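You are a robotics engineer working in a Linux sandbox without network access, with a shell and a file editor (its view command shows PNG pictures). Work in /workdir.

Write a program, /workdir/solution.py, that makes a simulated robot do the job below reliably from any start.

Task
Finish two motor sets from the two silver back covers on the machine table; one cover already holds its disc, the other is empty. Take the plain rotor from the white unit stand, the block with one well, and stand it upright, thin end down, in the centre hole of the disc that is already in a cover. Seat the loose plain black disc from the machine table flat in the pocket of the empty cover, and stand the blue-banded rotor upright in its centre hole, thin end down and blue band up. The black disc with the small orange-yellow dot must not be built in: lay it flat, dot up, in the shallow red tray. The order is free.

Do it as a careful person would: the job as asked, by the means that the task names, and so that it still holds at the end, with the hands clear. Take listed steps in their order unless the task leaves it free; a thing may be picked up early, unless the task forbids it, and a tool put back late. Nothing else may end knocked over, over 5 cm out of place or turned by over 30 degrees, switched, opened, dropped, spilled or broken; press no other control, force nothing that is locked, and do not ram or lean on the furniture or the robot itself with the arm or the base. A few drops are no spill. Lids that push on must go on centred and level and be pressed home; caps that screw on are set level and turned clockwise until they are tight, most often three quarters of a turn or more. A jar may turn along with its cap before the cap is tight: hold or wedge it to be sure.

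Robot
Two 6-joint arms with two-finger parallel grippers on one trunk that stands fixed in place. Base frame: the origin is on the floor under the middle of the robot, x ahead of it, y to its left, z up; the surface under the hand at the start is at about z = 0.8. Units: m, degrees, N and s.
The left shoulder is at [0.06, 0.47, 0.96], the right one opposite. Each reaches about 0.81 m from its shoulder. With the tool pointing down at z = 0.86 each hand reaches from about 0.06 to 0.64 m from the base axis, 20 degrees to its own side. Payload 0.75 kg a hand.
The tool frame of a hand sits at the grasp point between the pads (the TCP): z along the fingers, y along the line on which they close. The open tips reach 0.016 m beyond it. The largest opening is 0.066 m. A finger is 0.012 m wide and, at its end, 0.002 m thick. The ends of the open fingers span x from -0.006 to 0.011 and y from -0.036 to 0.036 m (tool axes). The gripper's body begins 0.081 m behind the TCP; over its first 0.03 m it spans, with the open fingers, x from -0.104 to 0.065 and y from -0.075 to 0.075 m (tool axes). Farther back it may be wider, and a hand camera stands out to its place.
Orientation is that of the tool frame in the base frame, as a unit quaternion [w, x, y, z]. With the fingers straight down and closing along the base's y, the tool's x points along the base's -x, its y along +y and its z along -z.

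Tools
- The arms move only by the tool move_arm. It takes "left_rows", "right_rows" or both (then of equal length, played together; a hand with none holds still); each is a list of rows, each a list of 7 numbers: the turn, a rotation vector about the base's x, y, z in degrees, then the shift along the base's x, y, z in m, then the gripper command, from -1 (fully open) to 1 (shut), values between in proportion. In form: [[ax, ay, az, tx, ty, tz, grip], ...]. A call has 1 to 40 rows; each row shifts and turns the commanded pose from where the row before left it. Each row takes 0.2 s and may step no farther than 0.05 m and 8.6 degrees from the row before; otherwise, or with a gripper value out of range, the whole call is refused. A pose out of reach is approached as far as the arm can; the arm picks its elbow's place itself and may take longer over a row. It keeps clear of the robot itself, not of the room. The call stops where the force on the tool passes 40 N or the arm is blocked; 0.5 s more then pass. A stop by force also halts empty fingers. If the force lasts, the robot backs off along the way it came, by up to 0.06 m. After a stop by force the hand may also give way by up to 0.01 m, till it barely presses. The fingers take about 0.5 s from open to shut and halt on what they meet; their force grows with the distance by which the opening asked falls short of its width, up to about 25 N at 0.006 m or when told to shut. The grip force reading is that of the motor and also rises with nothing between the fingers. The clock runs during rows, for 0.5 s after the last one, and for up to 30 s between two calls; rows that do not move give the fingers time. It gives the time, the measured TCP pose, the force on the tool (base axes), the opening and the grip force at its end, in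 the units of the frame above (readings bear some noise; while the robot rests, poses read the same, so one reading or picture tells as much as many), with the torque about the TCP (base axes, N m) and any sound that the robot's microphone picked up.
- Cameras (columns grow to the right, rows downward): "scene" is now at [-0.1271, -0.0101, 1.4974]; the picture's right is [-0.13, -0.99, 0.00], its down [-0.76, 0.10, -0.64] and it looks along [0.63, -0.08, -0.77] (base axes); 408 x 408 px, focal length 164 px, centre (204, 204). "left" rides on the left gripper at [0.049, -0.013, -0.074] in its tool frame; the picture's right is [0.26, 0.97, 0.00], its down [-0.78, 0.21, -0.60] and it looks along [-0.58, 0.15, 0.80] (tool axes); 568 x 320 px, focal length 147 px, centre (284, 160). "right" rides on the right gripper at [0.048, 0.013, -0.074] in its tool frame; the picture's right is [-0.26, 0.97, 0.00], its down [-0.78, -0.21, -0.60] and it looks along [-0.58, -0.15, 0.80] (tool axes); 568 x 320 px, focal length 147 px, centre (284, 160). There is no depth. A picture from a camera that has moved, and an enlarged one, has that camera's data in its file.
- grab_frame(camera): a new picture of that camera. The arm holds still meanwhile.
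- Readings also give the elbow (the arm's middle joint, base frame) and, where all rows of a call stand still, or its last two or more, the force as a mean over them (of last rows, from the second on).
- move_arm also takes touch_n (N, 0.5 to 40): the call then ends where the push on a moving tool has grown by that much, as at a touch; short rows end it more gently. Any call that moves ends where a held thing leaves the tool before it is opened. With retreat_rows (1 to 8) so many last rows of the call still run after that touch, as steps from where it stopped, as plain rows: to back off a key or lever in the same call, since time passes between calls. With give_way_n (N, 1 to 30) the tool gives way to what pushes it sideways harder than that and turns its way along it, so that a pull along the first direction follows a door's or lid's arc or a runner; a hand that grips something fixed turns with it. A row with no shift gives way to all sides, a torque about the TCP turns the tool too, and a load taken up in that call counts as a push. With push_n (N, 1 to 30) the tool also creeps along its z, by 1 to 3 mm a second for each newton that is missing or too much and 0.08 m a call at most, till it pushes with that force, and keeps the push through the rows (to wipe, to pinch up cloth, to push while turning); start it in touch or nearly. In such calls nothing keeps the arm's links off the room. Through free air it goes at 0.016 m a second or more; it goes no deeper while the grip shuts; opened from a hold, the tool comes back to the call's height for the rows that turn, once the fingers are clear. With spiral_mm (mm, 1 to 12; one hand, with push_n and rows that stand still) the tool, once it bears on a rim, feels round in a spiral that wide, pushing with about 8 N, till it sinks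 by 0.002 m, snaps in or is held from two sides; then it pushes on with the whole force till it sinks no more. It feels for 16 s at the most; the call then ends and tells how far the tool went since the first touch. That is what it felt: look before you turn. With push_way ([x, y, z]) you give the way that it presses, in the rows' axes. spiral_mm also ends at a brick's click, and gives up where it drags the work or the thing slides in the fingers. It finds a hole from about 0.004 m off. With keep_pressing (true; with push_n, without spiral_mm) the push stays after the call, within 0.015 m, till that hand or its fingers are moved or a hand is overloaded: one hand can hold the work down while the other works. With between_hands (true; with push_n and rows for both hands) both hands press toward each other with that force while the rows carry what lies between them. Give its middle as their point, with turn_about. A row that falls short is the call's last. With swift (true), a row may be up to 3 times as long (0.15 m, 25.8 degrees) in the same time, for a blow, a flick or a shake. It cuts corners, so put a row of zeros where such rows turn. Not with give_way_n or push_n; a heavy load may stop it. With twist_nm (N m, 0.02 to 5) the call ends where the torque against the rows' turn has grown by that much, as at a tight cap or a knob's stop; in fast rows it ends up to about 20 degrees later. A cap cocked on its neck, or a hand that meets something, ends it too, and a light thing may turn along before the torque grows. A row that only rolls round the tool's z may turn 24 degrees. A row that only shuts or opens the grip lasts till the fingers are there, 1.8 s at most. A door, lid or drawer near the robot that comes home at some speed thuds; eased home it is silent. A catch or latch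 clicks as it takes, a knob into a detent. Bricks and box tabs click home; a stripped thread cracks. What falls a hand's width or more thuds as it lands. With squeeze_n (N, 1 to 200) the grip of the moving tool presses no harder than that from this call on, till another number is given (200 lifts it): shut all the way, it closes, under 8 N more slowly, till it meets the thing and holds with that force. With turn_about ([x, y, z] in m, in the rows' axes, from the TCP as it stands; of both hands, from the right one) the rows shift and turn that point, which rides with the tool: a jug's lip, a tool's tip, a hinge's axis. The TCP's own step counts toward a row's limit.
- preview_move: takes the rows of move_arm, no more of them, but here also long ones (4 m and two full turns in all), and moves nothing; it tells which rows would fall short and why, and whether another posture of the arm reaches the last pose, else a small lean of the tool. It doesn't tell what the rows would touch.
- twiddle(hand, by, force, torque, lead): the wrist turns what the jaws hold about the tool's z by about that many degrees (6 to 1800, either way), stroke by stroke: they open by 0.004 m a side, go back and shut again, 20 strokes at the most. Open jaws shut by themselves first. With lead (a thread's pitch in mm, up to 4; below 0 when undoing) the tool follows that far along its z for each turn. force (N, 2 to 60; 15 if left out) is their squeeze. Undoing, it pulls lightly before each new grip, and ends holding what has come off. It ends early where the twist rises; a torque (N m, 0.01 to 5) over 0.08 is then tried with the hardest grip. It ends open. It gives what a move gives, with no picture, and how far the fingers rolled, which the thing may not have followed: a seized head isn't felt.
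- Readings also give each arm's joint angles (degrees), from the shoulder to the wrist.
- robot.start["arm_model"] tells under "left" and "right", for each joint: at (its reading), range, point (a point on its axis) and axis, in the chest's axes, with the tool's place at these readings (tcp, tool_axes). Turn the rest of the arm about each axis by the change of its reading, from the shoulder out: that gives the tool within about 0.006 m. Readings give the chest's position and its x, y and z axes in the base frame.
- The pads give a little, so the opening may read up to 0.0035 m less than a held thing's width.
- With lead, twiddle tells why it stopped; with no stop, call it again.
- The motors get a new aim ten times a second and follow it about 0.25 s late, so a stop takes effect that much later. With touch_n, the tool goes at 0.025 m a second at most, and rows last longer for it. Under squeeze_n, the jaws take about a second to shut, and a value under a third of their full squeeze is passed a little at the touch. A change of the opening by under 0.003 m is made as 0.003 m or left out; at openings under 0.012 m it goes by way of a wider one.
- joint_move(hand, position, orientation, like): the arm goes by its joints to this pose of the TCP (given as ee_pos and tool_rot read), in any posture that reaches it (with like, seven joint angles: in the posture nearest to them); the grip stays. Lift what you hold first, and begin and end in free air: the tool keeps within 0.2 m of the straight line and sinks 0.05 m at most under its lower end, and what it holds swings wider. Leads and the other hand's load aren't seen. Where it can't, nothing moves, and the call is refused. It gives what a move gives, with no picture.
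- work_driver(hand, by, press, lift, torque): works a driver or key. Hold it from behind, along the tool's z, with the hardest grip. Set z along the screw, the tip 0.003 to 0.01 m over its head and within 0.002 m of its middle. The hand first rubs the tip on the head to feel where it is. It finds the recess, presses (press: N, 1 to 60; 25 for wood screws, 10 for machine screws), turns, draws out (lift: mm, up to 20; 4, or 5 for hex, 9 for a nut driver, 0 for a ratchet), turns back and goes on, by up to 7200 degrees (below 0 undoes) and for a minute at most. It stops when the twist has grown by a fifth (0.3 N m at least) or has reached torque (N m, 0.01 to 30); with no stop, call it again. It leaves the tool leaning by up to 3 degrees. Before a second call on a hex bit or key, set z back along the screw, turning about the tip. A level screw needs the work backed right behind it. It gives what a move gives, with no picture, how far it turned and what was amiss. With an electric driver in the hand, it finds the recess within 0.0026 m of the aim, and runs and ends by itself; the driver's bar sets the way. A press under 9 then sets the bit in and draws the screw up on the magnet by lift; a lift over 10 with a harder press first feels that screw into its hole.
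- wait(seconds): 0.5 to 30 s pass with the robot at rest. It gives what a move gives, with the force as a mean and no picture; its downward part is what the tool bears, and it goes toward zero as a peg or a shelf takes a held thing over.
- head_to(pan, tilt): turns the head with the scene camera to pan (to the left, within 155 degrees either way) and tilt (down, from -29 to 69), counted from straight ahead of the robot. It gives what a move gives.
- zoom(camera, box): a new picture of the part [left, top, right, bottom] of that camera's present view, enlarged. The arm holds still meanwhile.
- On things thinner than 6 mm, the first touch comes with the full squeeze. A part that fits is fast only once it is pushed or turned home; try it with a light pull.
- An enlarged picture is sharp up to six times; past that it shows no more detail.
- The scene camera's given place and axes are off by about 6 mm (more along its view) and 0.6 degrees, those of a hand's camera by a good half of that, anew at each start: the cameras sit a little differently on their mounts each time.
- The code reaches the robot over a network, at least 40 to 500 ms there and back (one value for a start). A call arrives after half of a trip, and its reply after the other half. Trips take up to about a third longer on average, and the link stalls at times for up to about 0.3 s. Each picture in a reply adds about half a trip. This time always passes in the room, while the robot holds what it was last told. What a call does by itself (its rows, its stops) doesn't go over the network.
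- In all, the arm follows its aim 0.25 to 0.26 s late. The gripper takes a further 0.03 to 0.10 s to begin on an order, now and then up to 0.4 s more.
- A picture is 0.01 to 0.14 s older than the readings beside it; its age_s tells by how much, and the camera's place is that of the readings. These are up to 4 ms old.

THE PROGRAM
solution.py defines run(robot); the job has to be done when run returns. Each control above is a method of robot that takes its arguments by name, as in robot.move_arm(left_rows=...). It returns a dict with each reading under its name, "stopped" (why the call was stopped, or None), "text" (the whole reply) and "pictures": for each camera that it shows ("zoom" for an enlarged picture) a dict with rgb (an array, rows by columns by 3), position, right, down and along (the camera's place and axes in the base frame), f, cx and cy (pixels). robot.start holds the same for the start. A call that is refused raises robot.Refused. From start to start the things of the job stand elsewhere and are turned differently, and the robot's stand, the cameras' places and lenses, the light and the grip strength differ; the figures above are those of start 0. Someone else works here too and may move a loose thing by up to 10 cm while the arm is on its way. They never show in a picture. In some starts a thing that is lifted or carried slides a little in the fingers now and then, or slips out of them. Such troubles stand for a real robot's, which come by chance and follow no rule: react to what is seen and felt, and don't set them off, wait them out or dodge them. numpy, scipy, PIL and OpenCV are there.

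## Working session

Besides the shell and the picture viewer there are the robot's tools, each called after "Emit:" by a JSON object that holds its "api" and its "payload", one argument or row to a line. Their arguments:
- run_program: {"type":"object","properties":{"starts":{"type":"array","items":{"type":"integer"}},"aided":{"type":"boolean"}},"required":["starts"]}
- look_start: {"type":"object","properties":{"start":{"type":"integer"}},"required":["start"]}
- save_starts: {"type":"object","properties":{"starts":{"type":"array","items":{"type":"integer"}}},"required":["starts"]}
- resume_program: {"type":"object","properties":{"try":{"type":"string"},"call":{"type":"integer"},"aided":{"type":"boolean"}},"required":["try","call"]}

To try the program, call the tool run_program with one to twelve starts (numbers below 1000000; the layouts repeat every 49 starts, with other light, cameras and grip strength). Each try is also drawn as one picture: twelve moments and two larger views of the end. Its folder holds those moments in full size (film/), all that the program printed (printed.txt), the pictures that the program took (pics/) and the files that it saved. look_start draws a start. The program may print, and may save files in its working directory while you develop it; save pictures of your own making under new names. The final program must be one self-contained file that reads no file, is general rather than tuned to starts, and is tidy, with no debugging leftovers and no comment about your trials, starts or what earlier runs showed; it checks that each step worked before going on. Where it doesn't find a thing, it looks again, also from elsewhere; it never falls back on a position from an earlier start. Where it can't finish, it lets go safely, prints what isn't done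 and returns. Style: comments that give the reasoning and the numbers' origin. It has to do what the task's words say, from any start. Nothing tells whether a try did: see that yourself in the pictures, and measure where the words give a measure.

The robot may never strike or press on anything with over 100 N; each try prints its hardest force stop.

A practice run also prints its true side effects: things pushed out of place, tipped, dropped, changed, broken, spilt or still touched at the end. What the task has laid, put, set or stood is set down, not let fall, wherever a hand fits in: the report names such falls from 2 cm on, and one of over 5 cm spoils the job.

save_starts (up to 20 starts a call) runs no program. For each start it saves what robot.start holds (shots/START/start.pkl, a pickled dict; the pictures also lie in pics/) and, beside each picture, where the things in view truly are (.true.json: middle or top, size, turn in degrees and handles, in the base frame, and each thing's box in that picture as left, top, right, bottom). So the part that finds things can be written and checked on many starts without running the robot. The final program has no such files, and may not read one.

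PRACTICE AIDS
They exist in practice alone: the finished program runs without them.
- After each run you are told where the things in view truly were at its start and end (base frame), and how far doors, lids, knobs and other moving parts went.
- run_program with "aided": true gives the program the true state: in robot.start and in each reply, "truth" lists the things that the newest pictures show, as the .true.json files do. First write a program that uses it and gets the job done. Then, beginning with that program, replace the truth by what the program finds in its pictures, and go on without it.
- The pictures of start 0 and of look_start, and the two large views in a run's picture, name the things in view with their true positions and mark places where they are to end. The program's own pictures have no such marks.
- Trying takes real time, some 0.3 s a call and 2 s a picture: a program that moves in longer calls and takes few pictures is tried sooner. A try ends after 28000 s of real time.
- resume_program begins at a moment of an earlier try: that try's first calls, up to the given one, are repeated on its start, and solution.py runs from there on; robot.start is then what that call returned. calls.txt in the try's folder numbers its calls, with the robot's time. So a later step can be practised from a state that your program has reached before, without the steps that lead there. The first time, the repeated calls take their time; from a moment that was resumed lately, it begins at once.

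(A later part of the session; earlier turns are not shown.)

```bash
cd /workdir/dev; cat parts/40_belief.py parts/50_arm.py
```

```text
# ---------------------------------------------------------------- what is known, and how well

class Belief:
    """A Kalman filter over named blocks of small corrections."""

    def __init__(self):
        self.mean, self.cov, self.blocks = np.zeros(0), np.zeros((0, 0)), {}

    def reset(self, key, sigma):
        """Make a block zero, with this spread and no tie to the others."""
        if key not in self.blocks:
            self.blocks[key] = np.arange(len(sigma)) + len(self.mean)
            self.mean, self.cov = np.pad(self.mean, (0, len(sigma))), np.pad(self.cov, (0, len(sigma)))
        self.fade(key, 0, sigma)

    def fade(self, key, keep, sigma):
        """Keep this share of a block; the rest becomes unknown again, with spread sigma."""
        index = self.blocks[key]
        self.mean[index] *= keep
        self.cov[index] *= keep
        self.cov[:, index] *= keep
        self.loosen(key, np.sqrt(1 - keep ** 2) * np.asarray(sigma))

    def loosen(self, key, sigma):
        index = self.blocks[key]
        self.cov[index, index] += np.square(sigma)

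    def __getitem__(self, key):
        return self.mean[self.blocks[key]]

    def linearise(self, pose_of, keys):
        """A pose that depends on these blocks, and the Jacobian of its twist."""
        pose, jacobian = pose_of(), np.zeros((6, len(self.mean)))
        for i in np.concatenate([self.blocks[key] for key in keys]):
            self.mean[i] += 1e-5
            jacobian[:, i] = twist_between(pose, pose_of()) / 1e-5
            self.mean[i] -= 1e-5
        return pose, jacobian

    def update(self, pose_of, keys, fit):
        """Take in a fitted outline. Iterated, because the arms' errors reach several degrees."""
        before = self.mean.copy()
        for _ in range(3):
            pose, jacobian = self.linearise(pose_of, keys)
            rows = fit.rows @ jacobian
            news = fit.values - fit.rows @ twist_between(fit.pose, pose) + rows @ (self.mean - before)
            gain = np.linalg.solve(rows @ self.cov @ rows.T + np.eye(len(rows)), rows @ self.cov).T
            self.mean = before + gain @ news
        keep = np.eye(len(self.mean)) - gain @ rows
        self.cov = keep @ self.cov @ keep.T + gain @ gain.T


class Fit:
    """An outline laid on a picture's edges, starting from a pose in the camera's frame.

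    outline_at(pose) gives the rows that show; prior and spread are the expected pose and the
    covariance of its twist. Afterwards rows @ twist = values is what the edges say, in units
    of their own uncertainty, and support is the share of the outline that lies on an edge.
    """

    EDGE_NOISE = 0.8    # px; more than the grain gives, as neighbouring errors go together
    FIRM = 0.5          # a support that chance hardly gives

    def __init__(self, view, outline_at, pose, prior, spread, misfit):
        self.support, self.count, self.pose = 0.0, 0, pose
        weight = np.linalg.inv(spread + 1e-12 * np.eye(6))
        for reach in (5, 3.5, 2.5, 2, 2):
            points, pixels, normals, looks = in_picture(view, outline_at(self.pose), self.pose)
            if len(points) < 12:
                return
            offset, found = view.find_edges(pixels, normals, looks, reach)
            rates = np.einsum("nk,nkj->nj", normals, view.pixel_rates(points, self.pose[:3, 3]))
            away, step = twist_between(prior, self.pose), np.zeros(6)
            for _ in range(4):      # Cauchy weights leave out edges that belong to other things
                trust = found / (1 + ((offset - rates @ step) / (0.3 * reach)) ** 2)
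                weighted = rates.T * trust / self.EDGE_NOISE ** 2
                step = np.linalg.solve(weighted @ rates + weight, weighted @ offset - weight @ away)
            self.pose, offset = nudged(self.pose, step), offset - rates @ step
        on_edge = found & (np.abs(offset) < 1.0 + 0.15 * MM * view.f / self.pose[2, 3])
        self.support, self.count = on_edge.mean(), int(on_edge.sum())
        self.even_support = np.mean(on_edge * evened(normals))
        away = twist_between(prior, self.pose)
        self.surprise = np.sqrt(away @ weight @ away)
        # Errors that all points share: the model's own (more if it may have caught on reflections),
        # its misfit (which reads as distance, or as a lean toward the eye), the picture's centre
        # and the blur's bias (0.25 px each).
        sight, own = self.pose[:3, 3], spreads(0.1, 0.3) if self.support > self.FIRM else spreads(2, 2)
        shared = np.c_[rates * own, misfit * rates[:, :3] @ sight,
                       misfit * rates[:, 3:] @ np.cross(unit(sight), self.pose[:3, 2]),
                       0.25 * normals, np.full(len(normals), 0.25)]
        noise = np.diag(self.EDGE_NOISE ** 2 / np.maximum(trust, 1e-6)) + shared @ shared.T
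        white = np.linalg.solve(np.linalg.cholesky(noise), np.c_[rates, offset])
        basis, self.rows = np.linalg.qr(white[:, :6])
        self.values = basis.T @ white[:, 6]


def evened(normals):
    """Weights by which a long outline's ends count as much as its sides. Straight clutter
    often fits the sides, but not the ends."""
    rarity = np.einsum("ni,ij,nj->n", normals, np.linalg.inv(normals.T @ normals + np.eye(2)), normals)
    return rarity / rarity.mean()


def in_picture(view, rows, pose):
    """Camera points, pixels, pixel normals and looks of those rows that the picture shows."""
    points = apply(pose, rows[:, :3])
    pixels = view.project(points)
    along, outward = (view.project(points + 1e-4 * rows[:, k:k + 3] @ pose[:3, :3].T) - pixels
                      for k in (3, 6))
    normals = unit(along[:, ::-1] * [1, -1] + 1e-12)
    normals *= np.where((normals * outward).sum(1) < 0, -1, 1)[:, None]
    shown = view.shows(pixels) & (points[:, 2] > 0.02)
    return points[shown], pixels[shown], normals[shown], rows[shown, 9].astype(int)


def search(view, outline_at, pose, spread, tries=80):
    """Where the outline lies best, as (score, pose) with the best first.

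    All shifts in the picture that the spread allows are scored; what the spread leaves open
    besides (distance, tilt) is drawn at random, as often as it changes the outline's shape.
    """
    points = in_picture(view, outline_at(pose), pose)[0]
    if len(points) < 12:
        return []
    rates = view.pixel_rates(points, pose[:3, 3])
    mean_rate = rates.mean(0)
    shift_cov = mean_rate @ spread @ mean_rate.T + np.eye(2)
    by_shift = spread @ mean_rate.T @ np.linalg.inv(shift_cov)
    rest = spread - by_shift @ mean_rate @ spread
    values, vectors = np.linalg.eigh(rest)
    root = vectors * np.sqrt(np.maximum(values, 0))
    change = np.sqrt(((rates @ root) ** 2).sum() / len(points))     # px
    blur = 2.0 if view.f / pose[2, 3] > 2000 else 1.2               # finer than 0.5 mm a pixel?
    reach = min(3.5 * np.sqrt(np.linalg.eigvalsh(shift_cov)[1]) + 2, 160)
    draws = np.random.default_rng(0).normal(size=(int(np.clip(4 * change ** 2, 1, tries)), 6))
    draws[0] = 0
    found = []
    for draw in draws:
        guess = nudged(pose, root @ draw)
        _, pixels, normals, looks = in_picture(view, outline_at(guess), guess)
        if len(pixels) < 0.6 * len(points):
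            continue
        scores, shifts = view.score_shifts(pixels, normals, looks, reach, blur, round(blur))
        scores -= 0.004 * ((shifts @ np.linalg.inv(shift_cov)) * shifts).sum(-1)    # prefer the near
        best = np.unravel_index(scores.argmax(), scores.shape)
        found.append((scores[best], nudged(guess, by_shift @ shifts[best])))
    return sorted(found, key=lambda entry: -entry[0])


def best_fit(view, outline_at, pose, spread, misfit=Shape.misfit):
    """The best supported fit among the search's best guesses, or None."""
    fits = [Fit(view, outline_at, guess, pose, spread, misfit)
            for _, guess in search(view, outline_at, pose, spread)[:6]]
    fits = [fit for fit in fits if fit.count >= 12]
    return max(fits, key=lambda fit: fit.support - 0.004 * fit.surprise ** 2, default=None)


# ---------------------------------------------------------------- one arm

class Arm:
    """Where the tool truly is, and how to bring it somewhere in spite of the joints' friction.

    The joints read wrong by a fixed angle each (zero), the tool lies a little off even then
    (wander), and the camera sits a little off its place (mount). All three are in the belief.
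    """

    # Friction holds a joint until the command leads it by this much, either way. The
    # shoulder's grows with its torque.
    PLAY = np.array([0.14, 0.45, 0.42, 0.18, 0.24, 0.2]) * DEG
    PLAY_PER_NM = np.array([0, 0.12, 0, 0.1, 0, 0]) * DEG
    # How far a joint sinks under a load's torque, and under the arm's own, which is mostly balanced.
    GIVE_PER_NM = np.array([0, 0.38, 0.2, 0.8, 0.5, 0.5]) * DEG
    OWN_GIVE_PER_NM = np.array([0, 0.19, 0.06, 0.8, 0.45, 0]) * DEG
    # A rotor is near the payload. Above about 11.3 N m (as Chain.torques counts them) the
    # shoulder still holds and sinks, but no longer rises.
    SHOULDER_LIMIT = 10.7
    # A joint that is moved at all sticks again about this far from where it should.
    SCATTER = np.array([0.06, 0.11, 0.12, 0.2, 0.2, 0.18]) * DEG
    # Spreads, from the errors that the task states: 2 to 6 degrees at the tool, most of it
    # in the roll of the forearm; 3 mm (more along its view) and 0.3 degrees at the camera.
    ZERO = np.array([1.5, 1.0, 1.2, 3.5, 1.5, 1.5]) * DEG
    WANDER, MOUNT = spreads(1.2, 0.5), spreads((3, 3, 5), 0.3)

    def __init__(self, robot, belief, side):
        self.robot, self.belief, self.side = robot, belief, side
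        self.chain = Chain(robot.start, side)
        self.keys = [(side, "zero"), (side, "wander"), (side, "mount")]
        for key, sigma in zip(self.keys, (self.ZERO, self.WANDER, self.MOUNT)):
            belief.reset(key, sigma)
        self.read_pose = self.reading(robot.start)
        self.mount = inverse(self.read_pose) @ View(robot.start["pictures"][side]).read_pose
        self.friction, self.limit = np.ones(6), self.SHOULDER_LIMIT
        self.grip, self.held, self.held_width = -1.0, None, 0.0
        self.borne = 1.0        # the share of the held thing's weight that the arm takes
        self.note(robot.start)
        self.take_over()

    def take_over(self):
        """At the start and after a stop the command counts from the measured pose, though the arm
        has already sunk: by about 0.7 of its sag, as friction bears the rest."""
        sag = twist_between(self.read_pose, self.chain.pose(self.aim(self.joints)))
        self.command, self.bias = self.read_pose, -0.7 * self.as_bias(sag)

    def as_bias(self, twist):
        """The bias of the command is a shift, and a turn in the tool's own axes."""
        return np.r_[twist[:3], twist[3:] @ self.read_pose[:3, :3]]

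    def reading(self, reply):
        w, x, y, z = reply[self.side + "_tool_rot"]
        return frame(reply[self.side + "_ee_pos"], Rotation.from_quat([x, y, z, w]).as_matrix())

    def note(self, reply):
        pose = self.reading(reply)
        travel = np.linalg.norm(twist_between(self.read_pose, pose) * [1, 1, 1, 0.2, 0.2, 0.2])
        self.belief.fade(self.keys[1], np.exp(-travel / 0.25), self.WANDER)
        # The joints are reported to 0.1 degrees, which is a millimetre at the tool; the pose,
        # good to 0.1 mm and 0.07 degrees, supplies the finer part.
        rounded = np.radians(reply[self.side + "_joint angles"])[Chain.JOINTS]
        rough, jacobian = self.chain.jacobian(rounded)
        spread = np.diag(spreads(0.1, 0.07) ** 2) / (0.03 * DEG) ** 2
        self.joints = rounded + jacobian.T @ np.linalg.solve(jacobian @ jacobian.T + spread,
                                                             twist_between(rough, pose))
        self.read_pose = pose
        self.opening = reply[self.side + "_gripper_width"]

    def tool_at(self, joints):
        return nudged(self.chain.pose(joints + self.belief[self.keys[0]]), self.belief[self.keys[1]])

    @property
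    def tool(self):
        return self.tool_at(self.joints)

    @property
    def camera_in_tool(self):
        return corrected(self.mount, self.belief[self.keys[2]])

    def in_range(self, joints, leeway=0.0):
        low, high = self.chain.roomy.T
        return ((joints > low - leeway) & (joints < high + leeway)).all()

    def joints_for(self, goal, leeway=0.0):
        """The readings at which the tool truly is at the goal, or None if there are none."""
        joints = self.chain.solve(nudged(goal, -self.belief[self.keys[1]]))
        if joints is None:
            return None
        joints = joints - self.belief[self.keys[0]]
        return joints if self.in_range(joints, leeway) else None

    def torques(self, joints, thing=None):
        thing = thing or self.held
        return self.chain.torques(joints, self.borne * thing.shape.MASS if thing else 0.0)

    def overload(self, joints, thing=None):
        """By how much the shoulder is too weak to rise here with a thing (or with what it holds)."""
        return sum(self.torques(joints, thing))[1] - self.limit

    def can_go(self, joints, onward):
        return onward[1] >= joints[1] or self.overload(joints) < 0

    def aim(self, joints, way=0.0):
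        """The command that holds the joints at these readings, or draws them along a way."""
        own, load = self.torques(joints)
        sag = self.OWN_GIVE_PER_NM * own + self.GIVE_PER_NM * load
        return joints - sag + way * self.friction * (self.PLAY + self.PLAY_PER_NM * np.abs(own + load))

    def send(self, aims):
        """Command these joint angles, a row each."""
        rows = []
        for aim in aims:
            goal = shifted(self.chain.pose(aim), self.bias[:3]) @ frame(axes=rot(self.bias[3:]))
            step = twist_between(self.command, goal)
            parts = int(max(np.linalg.norm(step[:3]) / 0.048, np.linalg.norm(step[3:]) / (8.3 * DEG))) + 1
            rows += [[*(step[3:] / parts / DEG).tolist(), *(step[:3] / parts).tolist(), self.grip]] * parts
            self.command = goal
        for first in range(0, len(rows), 40):
            reply = self.robot.move_arm(**{self.side + "_rows": rows[first:first + 40]})
            self.note(reply)
            if reply["stopped"]:
                self.take_over()
                raise Trouble(f"the {self.side} arm stopped: {reply['stopped']}")

    def follow(self, path, learn=True):
        """Go through these joint readings.

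        Each joint's command leads it by its play and its sag. At the end the lead is taken
        back, or the joint would creep on. What is still missing then corrects the lead.
        """
        path = np.vstack([self.joints, path])
        ways = np.tanh(np.diff(path, axis=0) / (0.01 * DEG))
        aims = [self.aim(joints, way) for joints, way in zip(path[1:], ways)]
        self.send([self.aim(path[0], 0.8 * ways[0]), *aims, aims[-1], self.aim(path[-1])])
        short = (path[-1] - self.joints) * np.abs(ways[-1])
        if short[1] < -1.5 * DEG and self.overload(self.joints) > -1.5:     # it stalls sooner than thought
            self.limit += min(0, self.overload(self.joints) - 0.4)
        elif learn:
            if np.abs(path[-1] - path[0]).max() < 2 * DEG:  # the sag is unchanged, so doubt the friction too
                play = np.abs(aims[-1] - self.aim(path[-1])) + 0.1 * DEG
                self.friction = np.clip(self.friction + 0.25 * ways[-1] * short / play, 0.7, 1.4)
                short = 0.6 * short
            self.bias = self.bias + self.as_bias(self.chain.jacobian(self.joints)[1] @ (0.7 * short))
            self.bias = np.clip(self.bias, -spreads((25, 25, 45), 6), spreads(25, 6))

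    def miss(self, joints, part, goal):
        """What a part (a frame in the tool) lacks of a goal, as a twist, and its Jacobian.

        Discs and rotors are round, so a turn about the part's z does not count as a miss.
        """
        tool, jacobian = self.tool_at(joints), self.chain.jacobian(joints + self.belief[self.keys[0]])[1]
        pose = tool @ part
        jacobian[:3] += np.cross(jacobian[3:].T, pose[:3, 3] - tool[:3, 3]).T
        return np.r_[goal[:3, 3] - pose[:3, 3], np.cross(pose[:3, 2], goal[:3, 2])], jacobian

    def step_by(self, chosen, error, jacobian, tolerance):
        """The step of some joints that best removes an error, and what it is expected to leave."""
        error, rates = error / tolerance, jacobian * chosen / tolerance[:, None]
        step = np.linalg.solve(rates.T @ rates + np.eye(6) / (3 * DEG) ** 2, rates.T @ error)
        return step, ((error - rates @ step) ** 2).sum() + ((rates * self.SCATTER) ** 2).sum()

    def line(self, part, goal, step=10 * MM, tolerance=spreads(0.1, (0.1, 0.1, 3)), learn=True):
        """Bring a part straight to a goal. Where the shoulder cannot rise, the hand swings
        round the part's axis, which lets the elbow do the lifting."""
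        start = self.tool @ part
        twist = self.miss(self.joints, part, goal)[0]
        count = int(max(np.linalg.norm(twist[:3]) / step, np.linalg.norm(twist[3:]) / (3 * DEG))) + 1
        path = [self.joints]
        for k in range(count):
            waypoint = nudged(start, twist * (k + 1) / count)
            for chosen in (1, 1, 1, 1, 1, 1), (1, 0, 1, 1, 1, 1):
                joints = path[-1]
                for _ in range(3):
                    joints = joints + self.step_by(chosen, *self.miss(joints, part, waypoint), tolerance)[0]
                if self.can_go(path[-1], joints):
                    break
            if not self.in_range(joints, 10 * DEG):
                raise Trouble(f"the {self.side} arm does not reach")
            path.append(joints)
        self.follow(path[1:], learn)

    def shift(self, shift, **options):
        part = upright_at(self.tool)
        self.line(part, shifted(self.tool @ part, shift), **options)

    def drag(self, shift):
        """Slide the held thing over the table, which bears most of its weight."""
        self.borne = 0.3
        try:
            self.shift(shift, step=5 * MM, learn=False)
        finally:
            self.borne = 1.0

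    def edge_toward(self, part, goal, tolerance):
        """A small move, by those joints whose help is worth more than their scatter."""
        miss = self.miss(self.joints, part, goal)
        options = [self.step_by(chosen, *miss, tolerance) for chosen in itertools.product((0, 1), repeat=6)][1:]
        ends = (self.joints + step for step, _ in sorted(options, key=lambda option: option[1]))
        self.follow([next(end for end in ends if self.can_go(self.joints, end))])

    def settle(self, part, goal, tolerance, tries=6):
        """Correct until a part is within the tolerance of its goal; whether it is."""
        for count in range(tries + 1):
            error = self.miss(self.joints, part, goal)[0] / tolerance
            if max(np.hypot(*error[:2]), np.abs(error[2:]).max()) < 1:
                return True
            if count < tries:
                self.edge_toward(part, goal, tolerance)
        return False

    def arc(self, part):
        """How a part moves for each unit that the shoulder alone raises it."""
        rates = self.miss(self.joints, part, self.tool)[1][:3, 1]
        return rates / rates[2]

    def dip(self, part, goal):
        """Lower a part to a goal's height by the shoulder alone, on its known arc.

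        Two joints never break free together, and the part would stray by 2 mm on the way.
        """
        error, jacobian = self.miss(self.joints, part, goal)
        self.follow([self.joints + np.eye(6)[1] * max(error[2] / jacobian[2, 1], 0.1 * DEG)], learn=False)

    def set_jaws(self, opening):
        """Open to a width, or shut with 0. The command is linear from 66 mm to nothing."""
        self.grip = float(np.clip(1 - opening / (33 * MM), -1, 1))
        self.send([self.aim(self.joints)] * 4)
```

```bash
cd /workdir/dev; cat parts/60_world.py
```

```text
# ---------------------------------------------------------------- seeing the things

class Thing:
    """A part with its pose: on the table, in a hand (holder), or in a cover or the tray (host).

    It moves with its holder or host. Its correction is in its own axes.
    """

    def __init__(self, belief, name, shape):
        self.belief, self.name, self.bare_shape = belief, name, shape
        self.family = next(kind for kind in (Disc, Cover, Rotor, Stand, Tray) if issubclass(shape, kind))
        self.base = self.holder = self.host = self.last_pose = None
        self.is_seated = False      # a disc that is known to lie flat in its cover's pocket
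        self.is_shy = False         # a hand's camera has found it where the head did not
        self.wrong = []             # places where it was believed to be and could not be had
        self.surprise = 0.0         # how far from the belief it was last seen, in standard deviations

    def put(self, pose, sigma, holder=None, host=None):
        self.holder, self.host, self.is_shy = holder, host, False
        self.base = inverse(self.carrier_pose) @ pose
        self.belief.reset(self.name, sigma)

    def lose(self):
        """Its place is no longer known. It may only be hidden, so the arms keep off where it stood."""
        if self.holder:
            self.holder.held = None
        self.last_pose = None if self.holder or self.is_shy else self.pose
        self.base = self.holder = self.host = None

    @property
    def in_cover(self):
        return self.host is not None and self.host.family is Cover

    @property
    def shape(self):
        return SeatedDisc if self.family is Disc and self.in_cover else self.bare_shape

    @property
    def is_known(self):
        return self.base is not None

    @property
    def local(self):
        return corrected(self.base, self.belief[self.name])

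    @property
    def keys(self):
        carrier = self.holder or self.host
        return [self.name] + (carrier.keys if carrier else [])

    @property
    def carrier_pose(self):
        return self.holder.tool if self.holder else self.host.pose if self.host else np.eye(4)

    @property
    def pose(self):
        return self.carrier_pose @ self.local

    @property
    def place(self):
        return self.pose[:3, 3]

    @property
    def lowest(self):
        return apply(self.pose, self.shape.surface())[:, 2].min()

    def sliding(self, shift_mm, turn_degrees):
        """Spread of a move over the table, in the thing's axes."""
        upward = np.abs(self.pose[2, :3]).round()
        return spreads(shift_mm * (1 - upward), turn_degrees * upward)


class Eye:
    """A camera; it takes enlarged pictures of given places."""

    def __init__(self, robot, belief, arm, arms):
        self.robot, self.belief, self.arm, self.arms_in_view = robot, belief, arm, [arm] if arm else arms
        self.name = arm.side if arm else "scene"
        self.whole = View(robot.start["pictures"][self.name])
        self.keys = arm.keys if arm else ["scene"]
        if not arm:
            belief.reset("scene", spreads((6, 6, 10), 0.6))     # as the task states

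    @property
    def pose(self):
        if self.arm:
            return self.arm.tool @ self.arm.camera_in_tool
        return corrected(self.whole.read_pose, self.belief["scene"])

    def bounds(self, points):
        """Corners of the part of the whole picture in which these points lie."""
        pixels = np.clip(self.whole.project(apply(inverse(self.pose), points)), 0, self.whole.size)
        return pixels.min(0), pixels.max(0)

    def zoom(self, corner, size):
        return self.robot.zoom(camera=self.name, box=np.r_[corner, corner + size].tolist())["pictures"]["zoom"]

    def masked(self, view):
        """The view with those fingers marked that are nearer than what they hold."""
        view.hidden[:] = 0
        for arm in self.arms_in_view:
            tool = inverse(self.pose) @ arm.tool
            for finger in Gripper.on_both(Gripper.HULL, arm.opening):
                if np.linalg.norm(apply(tool, finger).mean(0)) < np.linalg.norm(tool[:3, 3]):
                    hull = cv2.convexHull(np.rint(view.project(apply(tool, finger))).astype(np.int32))
                    cv2.fillConvexPoly(view.hidden, hull, 1)
                    cv2.polylines(view.hidden, [hull], True, 1, thickness=9)
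        return view

    def close_up(self, points, margin):
        """The points with a margin (px of the whole picture), enlarged six times at the most."""
        low, high = self.bounds(points)
        size = self.whole.size * np.clip(((high - low + 2 * margin) / self.whole.size).max(), 1 / 6, 1)
        return self.masked(View(self.zoom(np.clip((low + high - size) / 2, 0, self.whole.size - size), size)))

    def panorama(self, points):
        """Enlarged tiles joined to one picture; each is scaled to the whole picture's exposure."""
        size = self.whole.size // (4 if self.arm else 6)
        low, high = self.bounds(points)
        counts = np.clip(np.ceil((high - low) / size), 1, self.whole.size // size).astype(int)
        first = np.clip((low + high - counts * size) // 2, 0, self.whole.size - counts * size).astype(int)
        whole = self.robot.grab_frame(camera=self.name)["pictures"][self.name]["rgb"]
        corners = [first + size * [i, j] for j in range(counts[1]) for i in range(counts[0])]
        tiles = [self.zoom(corner, size) for corner in corners]
        parts = [tile["rgb"] * whole[v:v + size[1], u:u + size[0]].mean() / tile["rgb"].mean()
                 for tile, (u, v) in zip(tiles, corners)]
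        rows = [np.hstack(parts[k:k + counts[0]]) for k in range(0, len(parts), counts[0])]
        return self.masked(View({**tiles[0], "rgb": np.vstack(rows).astype(np.float32)}))


class World:
    """The arms, the cameras and the things, and all looking."""

    # The part of the table that is searched: what the hands can reach, in cells of 12 cm.
    CELLS = np.array(list(itertools.product(np.arange(0.27, 0.8, 0.12), np.arange(-0.48, 0.49, 0.12), [0])))

    def __init__(self, robot):
        self.belief = belief = Belief()
        self.arms = [Arm(robot, belief, side) for side in ("right", "left")]
        self.eyes = {arm: Eye(robot, belief, arm, self.arms) for arm in [None] + self.arms}
        self.measured, self.front = set(), self.find_front(self.eyes[None].whole)
        self.things = [Thing(belief, name, shape) for name, shape in (
            ("stand", Stand), ("tray", Tray), ("filled cover", Cover), ("empty cover", EmptyCover),
            ("built-in disc", Disc), ("plain disc", Disc), ("dotted disc", Disc),
            ("blue-banded rotor", BlueRotor), ("plain rotor", Rotor))]
        (self.stand, self.tray, self.filled_cover, self.empty_cover, self.built_in_disc,
         self.plain_disc, self.dotted_disc, self.blue_rotor, self.plain_rotor) = self.things
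        self.built_in_disc.is_seated = True

    @staticmethod
    def find_front(view):
        """The x of the table's near edge: where the head's picture grows brighter all across."""
        xs, ys = np.meshgrid(np.arange(0.17, 0.4, 2 * MM), np.arange(-0.25, 0.25, 0.01), indexing="ij")
        points = apply(inverse(view.read_pose), np.stack([xs, ys, 0 * xs + TABLE_Z], -1))
        brightness = sample(view.rgb, view.project(points)).mean(2)
        steps = np.median(brightness[10:] - brightness[:-10], axis=1)
        return xs[5:-5, 0][steps > 0.8 * steps.max()].mean()

    def known(self, *left_out):
        return [thing for thing in self.things if thing.is_known and thing not in left_out]

    def with_contents(self, thing):
        return [thing] + [part for part in self.things if part.host is thing]

    def lose(self, thing):
        for part in reversed(self.with_contents(thing)):
            part.lose()

    def doubt(self, thing):
        """Give up a thing's place, and trust that place less in later searches."""
        thing.wrong.append(thing.place)
        self.lose(thing)

    def screens(self, thing):
        """The neighbours that may hide part of a thing."""
        return [(inverse(other.pose) @ thing.pose, other.shape.cylinders) for other in self.known(thing)
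                if len(other.shape.cylinders) and np.linalg.norm(other.place - thing.place) < 0.25]

    def expect(self, eye, thing):
        """The thing's pose before a camera: as a function of the belief, its blocks, and its spread."""
        def pose_of():
            return inverse(eye.pose) @ thing.pose
        keys = list(dict.fromkeys(eye.keys + thing.keys))
        jacobian = self.belief.linearise(pose_of, keys)[1]
        return pose_of, keys, jacobian @ self.belief.cov @ jacobian.T

    def match(self, view, eye, thing):
        """The thing's outline fitted near where it is believed to be, or None if it is not there."""
        pose_of, _, spread = self.expect(eye, thing)
        screens = self.screens(thing)
        fit = best_fit(view, lambda pose: thing.shape.edges(pose, screens), pose_of(), spread, thing.shape.misfit)
        # Lying, a bare rotor mirrors the table, so that its flanks may not show at all.
        least = 0.33 if thing is self.plain_rotor and is_lying(thing, thing.pose) else Fit.FIRM
        return fit if fit and fit.support > least and fit.surprise < 5.5 else None

    def measure(self, view, eye, thing):
        fit = self.match(view, eye, thing)
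        if fit:
            self.belief.update(*self.expect(eye, thing)[:2], fit)
            thing.surprise = fit.surprise
        return fit

    def sweep(self, view, eye, thing):
        """Poses on the table at which the picture looks like a thing, the likeliest first."""
        shape, peaks, poses = thing.shape, [], []
        above = view.from_above(eye.pose, self.CELLS.min(0) - 0.18, self.CELLS.max(0) + 0.18, 0.85 * MM)
        for cell, yaw in itertools.product(self.CELLS, shape.yaws):
            pose = inverse(above.read_pose) @ frame(cell, rot(yaw * UP)) @ shape.resting
            _, pixels, normals, looks = in_picture(above, shape.edges(pose)[::2], pose)
            if len(pixels) > 12:
                per_metre = above.f / pose[2, 3]
                scores, shifts = above.score_shifts(pixels, normals, looks, 0.062 * per_metre, 1.2, 2, evened(normals))
                is_peak = (scores > 0.2) & (scores == cv2.dilate(scores, np.ones((21, 21))))
                peaks += [(score, pose, shift / per_metre) for score, shift in zip(scores[is_peak], shifts[is_peak])]
        twins = [inverse(other.pose) for other in self.known(thing) if other.family is thing.family]
        for _, pose, shift in sorted(peaks, key=lambda peak: -peak[0])[:3000]:
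            pose = above.read_pose @ shifted(pose, np.r_[shift, 0])
            if (len(poses) < 12 and pose[0, 3] > self.front - 15 * MM
                    and all(np.linalg.norm((pose - other) @ [0, 0, 0.03, 1]) > 0.02 for other in poses)
                    and all(shape.gap((into @ pose)[None, :3, 3]) > 5 * MM for into in twins)
                    and shape.has_colour(view, inverse(eye.pose) @ pose)):
                poses.append(pose)
        return poses

    def in_view(self, arm, thing, view=None):
        """The outline points of a thing and its contents that a camera should see, in its frame."""
        eye, points = self.eyes[arm], []
        view = view or eye.masked(eye.whole)
        for part in self.with_contents(thing):
            pose = inverse(eye.pose) @ part.pose
            points.append(in_picture(view, part.shape.edges(pose, self.screens(part)), pose)[0])
        return np.vstack(points)

    def look(self, arm, thing):
        """Measure a thing with a hand's camera, or the head's; whether it shows where it should.

        What a hand holds is measured in the same picture, which ties the two together best.
        So is what a cover holds, which shows that the cover is there as well as its outline does.
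        """
        eye, points = self.eyes[arm], self.in_view(arm, thing)
        if len(points) < 20:
            return False
        pose_of, _, spread = self.expect(eye, thing)
        rates = eye.whole.pixel_rates(points, pose_of()[:3, 3])
        margin = 3 + 3 * np.sqrt(np.einsum("nki,ij,nkj->nk", rates, spread, rates).max())
        view = eye.close_up(apply(eye.pose, points), margin)
        shows = any([self.measure(view, eye, part) for part in self.with_contents(thing)])
        for load in self.known(thing):
            if load.holder and len(self.in_view(arm, load, view)) > 0.6 * len(self.in_view(arm, load)):
                self.measure(view, eye, load)
        return shows

    def confirm(self, arm, thing):
        """Look at a thing that may have shifted. False if it is out of the camera's view.

        A wider second look comes before giving it up. So it does if a held thing has moved at all
        clearly: it has then mostly moved much farther than the first fit dared to follow.
        """
        if len(self.in_view(arm, thing)) < 20:
            return False
        shows = False
        for width in (1, 5):
            if thing.holder:    # the pads fix it across the jaws; it can slide and swing between them
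                self.belief.loosen(thing.name, width * spreads((1.5, 0.15, 1.5), (0.8, 2.5, 0)))
            else:
                self.belief.loosen(thing.name, width * thing.sliding(1.5, 1.5))
            shows = self.look(arm, thing) or shows
            if shows and (width > 1 or not thing.holder or thing.surprise < 1.5):
                return True
        if not thing.holder:
            self.doubt(thing)
        elif thing.family is Rotor:
            self.find_in_hand(arm)
        raise Trouble(f"the {self.eyes[arm].name} camera does not show the {thing.name} where it should be")

    def find_in_hand(self, arm):
        """Search with both cameras for a rotor that has slid or swung far in the fingers.

        The opening tells which of its steps they hold. It has swung toward hanging, or its foot
        has dragged. If no camera shows it, the least change is supposed.
        """
        rotor, before, sigma = arm.held, arm.held.pose, spreads((5, 0.5, 5), (1.5, 6, 0))
        hanging = angle_about([0, 1, 0], rotor.local[:3, 2], arm.tool[2, :3])
        swings = np.arange(min(0, hanging) // (15 * DEG) - 1, max(0, hanging) // (15 * DEG) + 3) * 15 * DEG
        guesses = sorted((arm.tool @ frame(Gripper.PAD, rot([0, swing, 0]) @ rotor.local[:3, :3]) @ frame(-height * UP)
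                          for swing in swings for height in Rotor.heights_for(arm.opening)),
                         key=lambda guess: np.linalg.norm((guess - before) @ Rotor.foot[:, 3]))
        points = np.vstack([apply(guess, Rotor.surface()) for guess in guesses])
        views = [(eye.close_up(points, 3), eye) for eye in (self.eyes[None], self.eyes[arm])]

        def support(guess):
            rotor.put(guess, sigma, arm)
            return sum(fit.support - 0.01 * fit.surprise ** 2 for view in views if (fit := self.match(*view, rotor)))

        rotor.put(max(guesses, key=support), sigma, arm)
        arm.held_width = arm.opening
        for view in views:
            self.measure(*view, rotor)

    def look_round(self, arm, count, *left_out):
        """Measure the things nearest to a hand. They are its landmarks and its obstacles."""
        near = sorted((thing for thing in self.known(self.tray, *left_out) if not (thing.holder or thing.host)),
                      key=lambda thing: np.linalg.norm(thing.place - arm.tool[:3, 3]))
        for thing in near:
            if count and self.look(arm, thing):
                count -= 1

    def measure_fingers(self, arm):
        """Find the camera's true place on the hand from where it sees the fingertips, once."""
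        def pose_of():
            return inverse(arm.camera_in_tool)
        if arm in self.measured:
            return
        rows, eye, keys = Gripper.outline(arm.opening), self.eyes[arm], arm.keys[2:]
        view = eye.close_up(apply(arm.tool, rows[:, :3]), 10)
        view.hidden[:] = 0
        pose, jacobian = self.belief.linearise(pose_of, keys)
        for width in (1, 2):
            fit = best_fit(view, lambda _: rows, pose, width ** 2 * jacobian @ self.belief.cov @ jacobian.T)
            if fit and fit.support > 0.8:
                self.belief.update(pose_of, keys, fit)
                self.measured.add(arm)
                return

    def is_free(self, thing, pose, least):
        """Whether a disc or rotor at this pose would be at least so far from the other things."""
        return thing.family not in (Disc, Rotor) or all(
            other.shape.gap(apply(inverse(other.pose) @ pose, thing.shape.surface())).min() > least
            for other in self.known(thing))

    def is_itself(self, view, thing, pose):
        """Tell look-alikes apart by their colour, the dot, the band, and the disc in the cover."""
        if not thing.shape.has_colour(view, pose, self.screens(thing)):
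            return False
        if thing in (self.plain_disc, self.dotted_disc):    # the dot is a fiftieth of the face
            return (view.share("yellow", apply(pose, Disc.spots)) > 0.006) == (thing is self.dotted_disc)
        if thing is self.plain_rotor:
            return not BlueRotor.has_colour(view, pose)
        if thing is self.filled_cover and thing.last_pose is None:
            return view.share("black", apply(pose @ Cover.seat, Disc.spots)) > 0.35
        return True

    def whereabouts(self, view, eye, thing):
        """Groups of guesses for a missing thing: (pose, host, how far it may slide, whether it may slope).

        A thing that has fallen may lie on another, and aslant. That is the last thing to suppose.
        """
        def raised(pose, height):
            """Nearer to the camera, on the same line of sight."""
            sight = (eye.pose - pose)[:3, 3]
            return shifted(pose, sight * height / sight[2])

        covers = [cover for cover in (self.filled_cover, self.empty_cover) if cover.is_known]
        stands = [self.stand] if self.stand.is_known else []
        if thing.is_seated:
            own = self.filled_cover if thing is self.built_in_disc else self.empty_cover
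            yield [(own.pose @ Cover.seat, own, 1.5, False)] if own.is_known else []
            return
        if thing.family is Rotor:
            yield [(cover.pose @ Rotor.on_foot, cover, 0.7, False) for cover in covers]
            yield [(stand.pose @ Stand.seat, None, 8, False) for stand in stands]
        swept = [(pose, None) for pose in self.sweep(view, eye, thing)]
        if thing.family is Disc and self.tray.is_known:
            swept = [(raised(pose, Tray.FLOOR), self.tray) if Tray.holds(inverse(self.tray.pose) @ pose)
                     else (pose, None) for pose, _ in swept]
        yield [(pose, host, 8, False) for pose, host in swept if self.is_free(thing, pose, -8 * MM)]
        if thing.family not in (Disc, Rotor):
            return
        yield [(raised(pose, Stand.TOP), None, 8, False) for (pose, _), stand in itertools.product(swept, stands)
               if np.hypot(*(raised(pose, Stand.TOP) - stand.pose)[:2, 3]) < 1.3 * Stand.HALF]
        if thing.family is Disc:
            yield [(shifted(cover.pose @ Cover.seat, 5 * MM * UP), cover, 8, True) for cover in covers]
        else:       # with its foot only in the disc, a rotor leans by 17 degrees
            yield [(cover.pose @ frame(Cover.FLOOR * UP, rot(axis * 17 * DEG)) @ Rotor.on_foot, cover, 3, True)
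                   for cover in covers for axis in circle(10)]
        yield [(raised(pose, height * MM), host, 8, True) for pose, host in swept for height in (8, 24, 40)]

    def find(self, view, eye, thing):
        """Search a picture for a thing whose place is not known."""
        def suppose(pose, host, play, slopes):
            thing.put(pose, spreads(0.3, 0.2), host=host)
            self.belief.loosen(thing.name, thing.sliding(play, 0.75 * play))
            if slopes:
                self.belief.loosen(thing.name, spreads(4 if host else 8, (8, 8, 0)))

        def is_mistaken(twin, place):
            """A disc may lie on a seated one, but then not on the same line of sight."""
            if twin.is_seated:
                return np.linalg.norm(np.cross(twin.place - place, unit(place - eye.pose[:3, 3]))) < 8 * MM
            return np.linalg.norm(twin.place - place) < 0.035

        def credit(fit, slopes):
            """The support, less what chance adds to an outline that may slope, and less for each
            time that the place has proved wrong. In a coarse or cut view clutter fits too."""
            pose = eye.pose @ fit.pose
            place = pose[:3, 3]
            rows = thing.shape.edges(fit.pose, self.screens(thing))
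            whole = max(len(rows), 0.75 * len(thing.shape.edges(fit.pose)))
            if (fit.pose[2, 3] / view.f > 1.4 * MM or len(in_picture(view, rows, fit.pose)[0]) < 0.8 * whole
                    or not self.is_itself(view, thing, fit.pose)
                    or is_lying(thing, pose) and not self.is_free(thing, pose, -12 * MM)
                    or any(is_mistaken(other, place) for other in self.known(thing) if other.family is thing.family)):
                return 0.0
            wrong = sum(np.linalg.norm(place - other) < 0.04 for other in thing.wrong)
            return fit.even_support - 0.07 * slopes - 0.04 * wrong

        found, most = [], 0.0
        for group in self.whereabouts(view, eye, thing):
            for guess in group:
                suppose(*guess)
                fit = self.match(view, eye, thing)
                if fit and (worth := credit(fit, guess[3])) > 0.45:
                    away = 0 if thing.last_pose is None else np.linalg.norm((guess[0] - thing.last_pose)[:3, 3])
                    found.append((worth - 0.01 * fit.surprise ** 2 - away, guess, fit))
                    most = max(most, worth)
            thing.base = thing.host = None
            if most > thing.shape.sure:
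                break
        if found:
            _, (*guess, slopes), fit = max(found, key=lambda entry: entry[0])
            suppose(*guess, slopes)
            if not thing.in_cover:      # the guess is from this same picture, so it is no knowledge
                self.belief.loosen(thing.name, thing.sliding(100, 30))
            self.belief.update(*self.expect(eye, thing)[:2], fit)
            if slopes:      # one view does not settle that
                self.belief.loosen(thing.name, spreads(4, (5, 5, 0)))
            thing.is_shy = eye.arm is not None

    def survey(self, arm=None, recheck=True):
        """Search the table from the head or from a hand for what is missing. With recheck, each
        thing is first looked for at its last place, unless its neighbours hide most of it."""
        eye = self.eyes[arm]
        view = eye.panorama(np.vstack([self.CELLS + (x, 0, TABLE_Z) for x in (-0.05, 0.2)]))    # for what stands out
        for thing in self.things if recheck else ():
            if thing.is_known and thing.shape is not SeatedDisc:
                pose = inverse(eye.pose) @ thing.pose
                is_bare = len(thing.shape.edges(pose, self.screens(thing))) > 0.6 * len(thing.shape.edges(pose))
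                if not thing.in_cover:
                    self.belief.loosen(thing.name, thing.sliding(2, 2))
                if not self.measure(view, eye, thing) and is_bare and not thing.is_shy:
                    self.lose(thing)
        for thing in self.things:
            if not thing.is_known:
                self.find(view, eye, thing)
```

```bash
cd /workdir/dev; cat parts/70_plans.py
```

```text
# ---------------------------------------------------------------- choosing grips and ways

HEADINGS = [rot(angle * DEG * UP) for angle in range(0, 360, 15)]
ROLLS = [rot(angle * DEG * UP) for angle in (0, -12, 12)]   # round a lying rotor, till a fingertip meets the table
RIM_BELOW_TIPS = 2.5 * MM   # a gripped disc stands out this far below the fingertips


def is_disc(thing):
    return thing.family is Disc


def is_lying(thing, pose):
    return not is_disc(thing) and abs(pose[2, 2]) < 0.5


def opening_for(thing):
    """Discs need the whole opening; a rotor gets 7 mm a side, which fits between neighbours."""
    return 66 * MM if is_disc(thing) else 2 * Rotor.RADIUS + 14 * MM


def grips_of(thing):
    """Tool poses in a thing's frame, the jaws along its y, each with a penalty in mm of room."""
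    grips = []
    if is_disc(thing):
        for lean in (5, 15, 25, 35, 45):    # leaning reaches farther, but holds less of the rim
            axes = attitude(0, lean * DEG)
            lowest = axes @ [Gripper.TIP_X[1], 0, Gripper.TIP]
            contact = axes @ [(1.2 + lean / 15) * MM, 0, Gripper.TIP]
            place = -contact[0], 0, RIM_BELOW_TIPS - Disc.THICKNESS - lowest[2]
            grips.append((frame(place, axes), 0.15 * abs(lean - 12)))
        return grips
    # A rotor is held at its centre of mass, 5 mm up the body. At about 50 degrees of lean the
    # camera sees the foot and the hole, and the hand's body clears the rotor's top.
    for lean in (40, 45, 50, 55, 60, 65, 75, 90, 110):
        axes = attitude(0, lean * DEG)
        grips.append((frame(5 * MM * UP - axes @ Gripper.PAD, axes), 0.1 * abs(lean - 48) + 0.25 * max(0, lean - 55)))
    return grips


def way_out(thing, pose, tool):
    """The shift that takes the open fingers just clear of a thing."""
    if is_disc(thing):
        return 15 * MM * UP
    return 42 * MM * UP if is_lying(thing, pose) else -52 * MM * tool[:3, 2]


class Berth:
    """Where a thing is to be set down: poses whose places count from an anchor, if there is one."""

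    def __init__(self, anchor, poses, touching=(), rise=35 * MM):
        self.anchor, self.poses, self.touching, self.rise = anchor, poses, touching, rise

    def pose(self, choice, height=0.0):
        return shifted(choice, (self.anchor.place if self.anchor else 0) + height * UP)


class Planner:
    """Picks hands, grips and ways by the room that they leave."""

    AMPLE, LEAST = 15 * MM, -2 * MM     # a neighbour that is nudged by 2 mm comes to no harm
    POOR, DETOUR = -3, 5                # a merit at which a detour is weighed, and what that costs

    def __init__(self, world):
        self.world, self.tried = world, collections.Counter()

    def room(self, arm, joints, opening, load=None, touching=(), floor=0.0):
        """The least gap between the arm and the things. load is (thing, its pose in the tool).

        Fingers and load may touch the things named. Unknown things on the table (racks, a scale)
        are flat, so a floor above the table keeps the arm off them.
        """
        tool, (_, axis_points, _) = arm.tool_at(joints), arm.chain.forward(joints)
        shares = np.linspace(0, 1, 7)[:, None]
        links = np.vstack([axis_points[2] + shares * (axis_points[4] - axis_points[2]),
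                           apply(tool, np.outer([-0.15, -0.18], UP))])
        body = np.vstack([np.c_[apply(tool, Gripper.BODY[:, :3]), Gripper.BODY[:, 3]],
                          np.c_[links, np.full(len(links), 42 * MM)]])
        hand = Gripper.fingers(opening)
        if load:
            hand = np.vstack([hand, apply(load[1], load[0].shape.surface())])
        hand = apply(tool, hand)
        gaps = [(body[:, 2] - body[:, 3]).min() - TABLE_Z - 22 * MM, hand[:, 2].min() - floor]
        for thing in self.world.things:
            pose = thing.pose if thing.is_known else thing.last_pose
            if pose is None or (load and thing is load[0]):
                continue
            into = inverse(pose)
            gaps.append((thing.shape.gap(apply(into, body[:, :3])) - body[:, 3]).min())
            if thing not in touching and np.linalg.norm((pose - tool)[:3, 3]) < 0.3:
                gaps.append(thing.shape.gap(apply(into, hand)).min())
        return min(gaps)

    @staticmethod
    def strain(joints, tool):
        """What counts against a posture (in mm of room): a straight wrist, a straight elbow (its
        friction then reads as a force that stops the arm), long rolls, and a hand that points
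        back from beyond the parts, where the machine's controls are."""
        _, _, elbow, roll, bend, spin = np.abs(joints) / DEG
        return (9 * max(0, 2 - elbow / 24) + 8 * max(0, 1.8 - bend / 20) + roll / 35 + spin / 60
                + 10 * max(0, -tool[0, 2]))

    def blindness(self, arm, joints, tool):
        """The same for a rotor's insertion, which the head has to see from the side and past the forearm."""
        head, points = self.world.eyes[None].pose[:3, 3], arm.chain.forward(joints)[1]
        sight = unit(tool[:3, 3] - head)
        sideways = abs(np.sin(bearing(sight) - bearing(tool[:3, 0])))
        past = np.linalg.norm(np.cross(np.linspace(points[2], points[4], 7) - head, sight), axis=1).min()
        return 15 * max(0, 0.8 - sideways) + 6 * max(0, 1 - past / 0.15)

    def way_in(self, arm, thing, pose, grip):
        """A lying rotor that is too far out to be lifted is first drawn in over the table.

        Gives the shoulder's overload after the best such shift, and the shift.
        """
        options, load = [], (thing, inverse(grip))
        for angle in 0, 30, -30, 60, -60:
            for shift in np.outer(np.arange(0, 0.17, 0.015), -rot(angle * DEG * UP)[:, 0]):
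                joints = arm.joints_for(shifted(pose @ grip, shift), 10 * DEG)
                if joints is None:
                    break
                room = self.room(arm, joints, 2 * Rotor.RADIUS, load)
                if not shift.any():
                    least = min(4 * MM, room - 2 * MM)      # it may lie against something already
                elif room < least or pose[0, 3] + shift[0] < self.world.front + 60 * MM:
                    break
                options.append((arm.overload(joints, thing), shift))
                if options[-1][0] < -0.5:
                    break
        return min(options, default=(np.inf, 0 * UP),
                   key=lambda option: max(option[0], -0.5) + 3 * np.abs(option[1]).sum())

    def merit(self, arm, thing, pose, grip, rise, touching, taking):
        """Room at a grip on a thing in this pose (mm), less the strain of the posture."""
        tool = pose @ grip
        out = way_out(thing, pose, tool)
        postures = [arm.joints_for(shifted(tool, shift)) for shift in (0, out, rise * UP)]
        if any(joints is None for joints in postures):
            return -np.inf
        load = None if taking else (thing, inverse(grip))
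        room = self.room(arm, postures[0], opening_for(thing), load, (thing, *touching))
        if room < self.LEAST:
            return -np.inf
        overload, strain = arm.overload(postures[0], thing), max(self.strain(joints, tool) for joints in postures)
        if is_lying(thing, pose):
            if taking and overload > -0.5:
                overload, shift = self.way_in(arm, thing, pose, grip)
                strain += 20 * np.linalg.norm(shift) + 15 * max(0, overload - 0.3)
        elif overload > -0.3:       # to swing round the thing the hand must be aslant
            aslant = np.cross(unit((tool[:3, 3] - arm.chain.shoulder) * [1, 1, 0]), tool[:3, 2])[2]
            strain += 30 * max(0, 0.4 - abs(aslant))
        if not (taking or is_disc(thing) or is_lying(thing, pose)):
            strain += self.blindness(arm, postures[0], tool)
        return min(room, self.AMPLE) / MM - strain - 3 * max(0, overload + 0.5) - 6 * max(0, overload - 1.5)

    def best_stance(self, arm, thing, pose, grip):
        """The turn about the thing's own axis from which it is best taken: (merit, turn)."""
        turns = zip(ROLLS, (0, 4, 4)) if is_lying(thing, pose) else zip(HEADINGS, itertools.repeat(0))
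        return max(((self.merit(arm, thing, pose @ frame(axes=turn), grip, 45 * MM, (), True) - penalty, frame(axes=turn))
                    for turn, penalty in turns), key=lambda option: option[0])

    def best_choice(self, arm, thing, grip, berth):
        """The pose of a berth that is best reached with a grip: (merit, pose)."""
        return max(((self.merit(arm, thing, berth.pose(choice), grip, berth.rise, berth.touching, False), choice)
                    for choice in berth.poses), key=lambda option: option[0], default=(-np.inf, None))

    def plan(self, thing, berth):
        """The best (arm, grip, stance) to take a thing with, and a spare berth if it is better
        laid there first and taken anew. None if no hand can take it.

        The harder end of a way counts most, and a grip that has failed before counts less.
        """
        grips = grips_of(thing)
        hands = [(arm, number) for arm in self.world.arms for number in range(len(grips))]

        def best_hand(takings, settings):
            return max(((0.7 * min(takings[hand], settings[hand]) + 0.15 * (takings[hand] + settings[hand])
                         - grips[hand[1]][1] - 2 * self.tried[thing, hand], hand) for hand in hands),
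                       key=lambda option: option[0])

        def takings_at(pose, which=hands):
            return {hand: self.best_stance(hand[0], thing, pose, grips[hand[1]][0])[0] if hand in which else -np.inf
                    for hand in hands}

        def settings_at(place, which=hands):
            return {hand: self.best_choice(hand[0], thing, grips[hand[1]][0], place)[0] if hand in which else -np.inf
                    for hand in hands}

        takings, settings = takings_at(thing.pose), settings_at(berth)
        (merit, hand), spare = best_hand(takings, settings), None
        if merit < self.POOR:
            can_take, can_set = ([hand for hand in hands if merits[hand] > -np.inf] for merits in (takings, settings))
            for place in self.spare_berths(thing):
                first, first_hand = best_hand(takings, settings_at(place, can_take))
                if first - self.DETOUR > merit:
                    second = best_hand(takings_at(place.poses[0], can_set), settings)[0]
                    if min(first, second) - self.DETOUR > merit:
                        merit, hand, spare = min(first, second) - self.DETOUR, first_hand, place
        if merit == -np.inf:
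            return None
        self.tried[thing, hand] += 1
        arm, grip = hand[0], grips[hand[1]][0]
        return (arm, grip, self.best_stance(arm, thing, thing.pose, grip)[1]), spare

    def pointer(self, places, touching):
        """The arm and the tool's axes with which the fingertips best reach all these places."""
        options = []
        for arm, turn, lean in itertools.product(self.world.arms, HEADINGS, (5, 20, 35)):
            axes = turn @ attitude(0, lean * DEG)
            postures = [arm.joints_for(frame(place, axes) @ inverse(Gripper.POINT)) for place in places]
            if all(joints is not None for joints in postures):
                room = min(self.AMPLE, *(self.room(arm, joints, 0, touching=touching) for joints in postures))
                if room > self.LEAST:
                    options.append((room / MM - self.strain(postures[0], axes) - 0.1 * lean, (arm, axes)))
        if not options:
            raise Trouble("no fingertip gets there")
        return max(options, key=lambda option: option[0])[1]

    def spare_berths(self, thing):
        """Free places on the near part of the table, between the arms. A disc's turn is left open."""
        world = self.world
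        for place in itertools.product(world.front + np.array([0.07, 0.11]), np.arange(-0.2, 0.21, 0.08), [0]):
            poses = [frame(place, turn) @ thing.family.resting for turn in HEADINGS[::2]]
            for choices in [poses] if is_disc(thing) else [[pose] for pose in poses]:
                if (world.is_free(thing, choices[0], 15 * MM)
                        and apply(choices[0], thing.shape.surface())[:, 0].min() > world.front):
                    yield Berth(None, choices)

    def rise_to_clear(self, thing):
        """How far a held thing has to go straight up to be free of the table and its neighbours."""
        for rise in np.arange(0, 80, 5) * MM:
            if (thing.lowest + rise > TABLE_Z + 35 * MM
                    and self.world.is_free(thing, shifted(thing.pose, rise * UP), 15 * MM)):
                break
        return rise

    def free_room(self, arm, joints, floor=10 * MM):
        """The room on a way. A load stays over the table, in case it slips."""
        if not arm.held:
            return self.room(arm, joints, arm.opening, floor=TABLE_Z + floor)
        return min(self.room(arm, joints, arm.opening, (arm.held, arm.held.local), floor=TABLE_Z + floor),
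                   arm.tool_at(joints)[0, 3] - self.world.front - 10 * MM)

    def relieve(self, arm):
        """Draw a load in with wrist and elbow until the shoulder can lift it."""
        steps = np.array([(0, 0, *step, 0) for step in itertools.product((-1, 0, 1), (-4, 0, 4), (-3, 0, 3))]) * DEG
        path, least = [arm.joints], min(self.free_room(arm, arm.joints, 25 * MM), 15 * MM) - 2 * MM
        while arm.overload(path[-1]) > -0.2:
            now = arm.overload(path[-1])
            lighter = (joints for joints in sorted(path[-1] + steps, key=arm.overload)
                       if arm.overload(joints) < now - 0.01 and arm.in_range(joints, 3 * DEG))
            onward = next((joints for joints in lighter if self.free_room(arm, joints, 25 * MM) > least), None)
            if onward is None:
                break
            path.append(onward)
        if len(path) > 1:
            arm.follow(path[1:])

    def travel(self, arm, goal):
        """Go by the joints, raising the shoulder at either end no more than the way needs."""
        if arm.held:
            self.relieve(arm)
        start, end = arm.joints, arm.joints_for(goal, 10 * DEG)
        if end is None:
            raise Trouble(f"the {arm.side} arm does not reach")
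        ends = np.array([arm.tool[:3, 3], goal[:3, 3]])
        at_ends = np.array([self.free_room(arm, start), self.free_room(arm, end)])
        shoulder, best = np.eye(6)[1] * DEG, (-np.inf, None)
        for first, last in sorted(itertools.product((0, 3, 6, 10, 15, 22, 30), repeat=2), key=sum):
            corners, path, spare = [start, start - first * shoulder, end - last * shoulder, end], [start], np.inf
            for a, b in zip(corners, corners[1:]):      # rows of 4 degrees a joint, 2 at the arm's root
                count = int(np.ceil(np.abs((b - a) / [2, 2, 2.5, 4, 4, 5]).max() / DEG))
                path += [a + (b - a) * (k + 1) / count for k in range(count)]
            for before, joints in zip(path, path[1:]):  # 25 mm to spare, or less close to an end that has less
                away = np.linalg.norm(ends - arm.tool_at(joints)[:3, 3], axis=1)
                spare = min(spare, self.free_room(arm, joints) - min(25 * MM, *(at_ends + 0.25 * away - 3 * MM)),
                            np.inf if arm.can_go(before, joints) else -14 * MM)
                if spare < best[0]:
                    break
            best = max(best, (spare, path[1:]), key=lambda option: option[0])
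            if spare >= 0:
                break
        if best[0] < -15 * MM:
            raise Trouble(f"the {arm.side} arm has no clear way")
        arm.follow(best[1])
```

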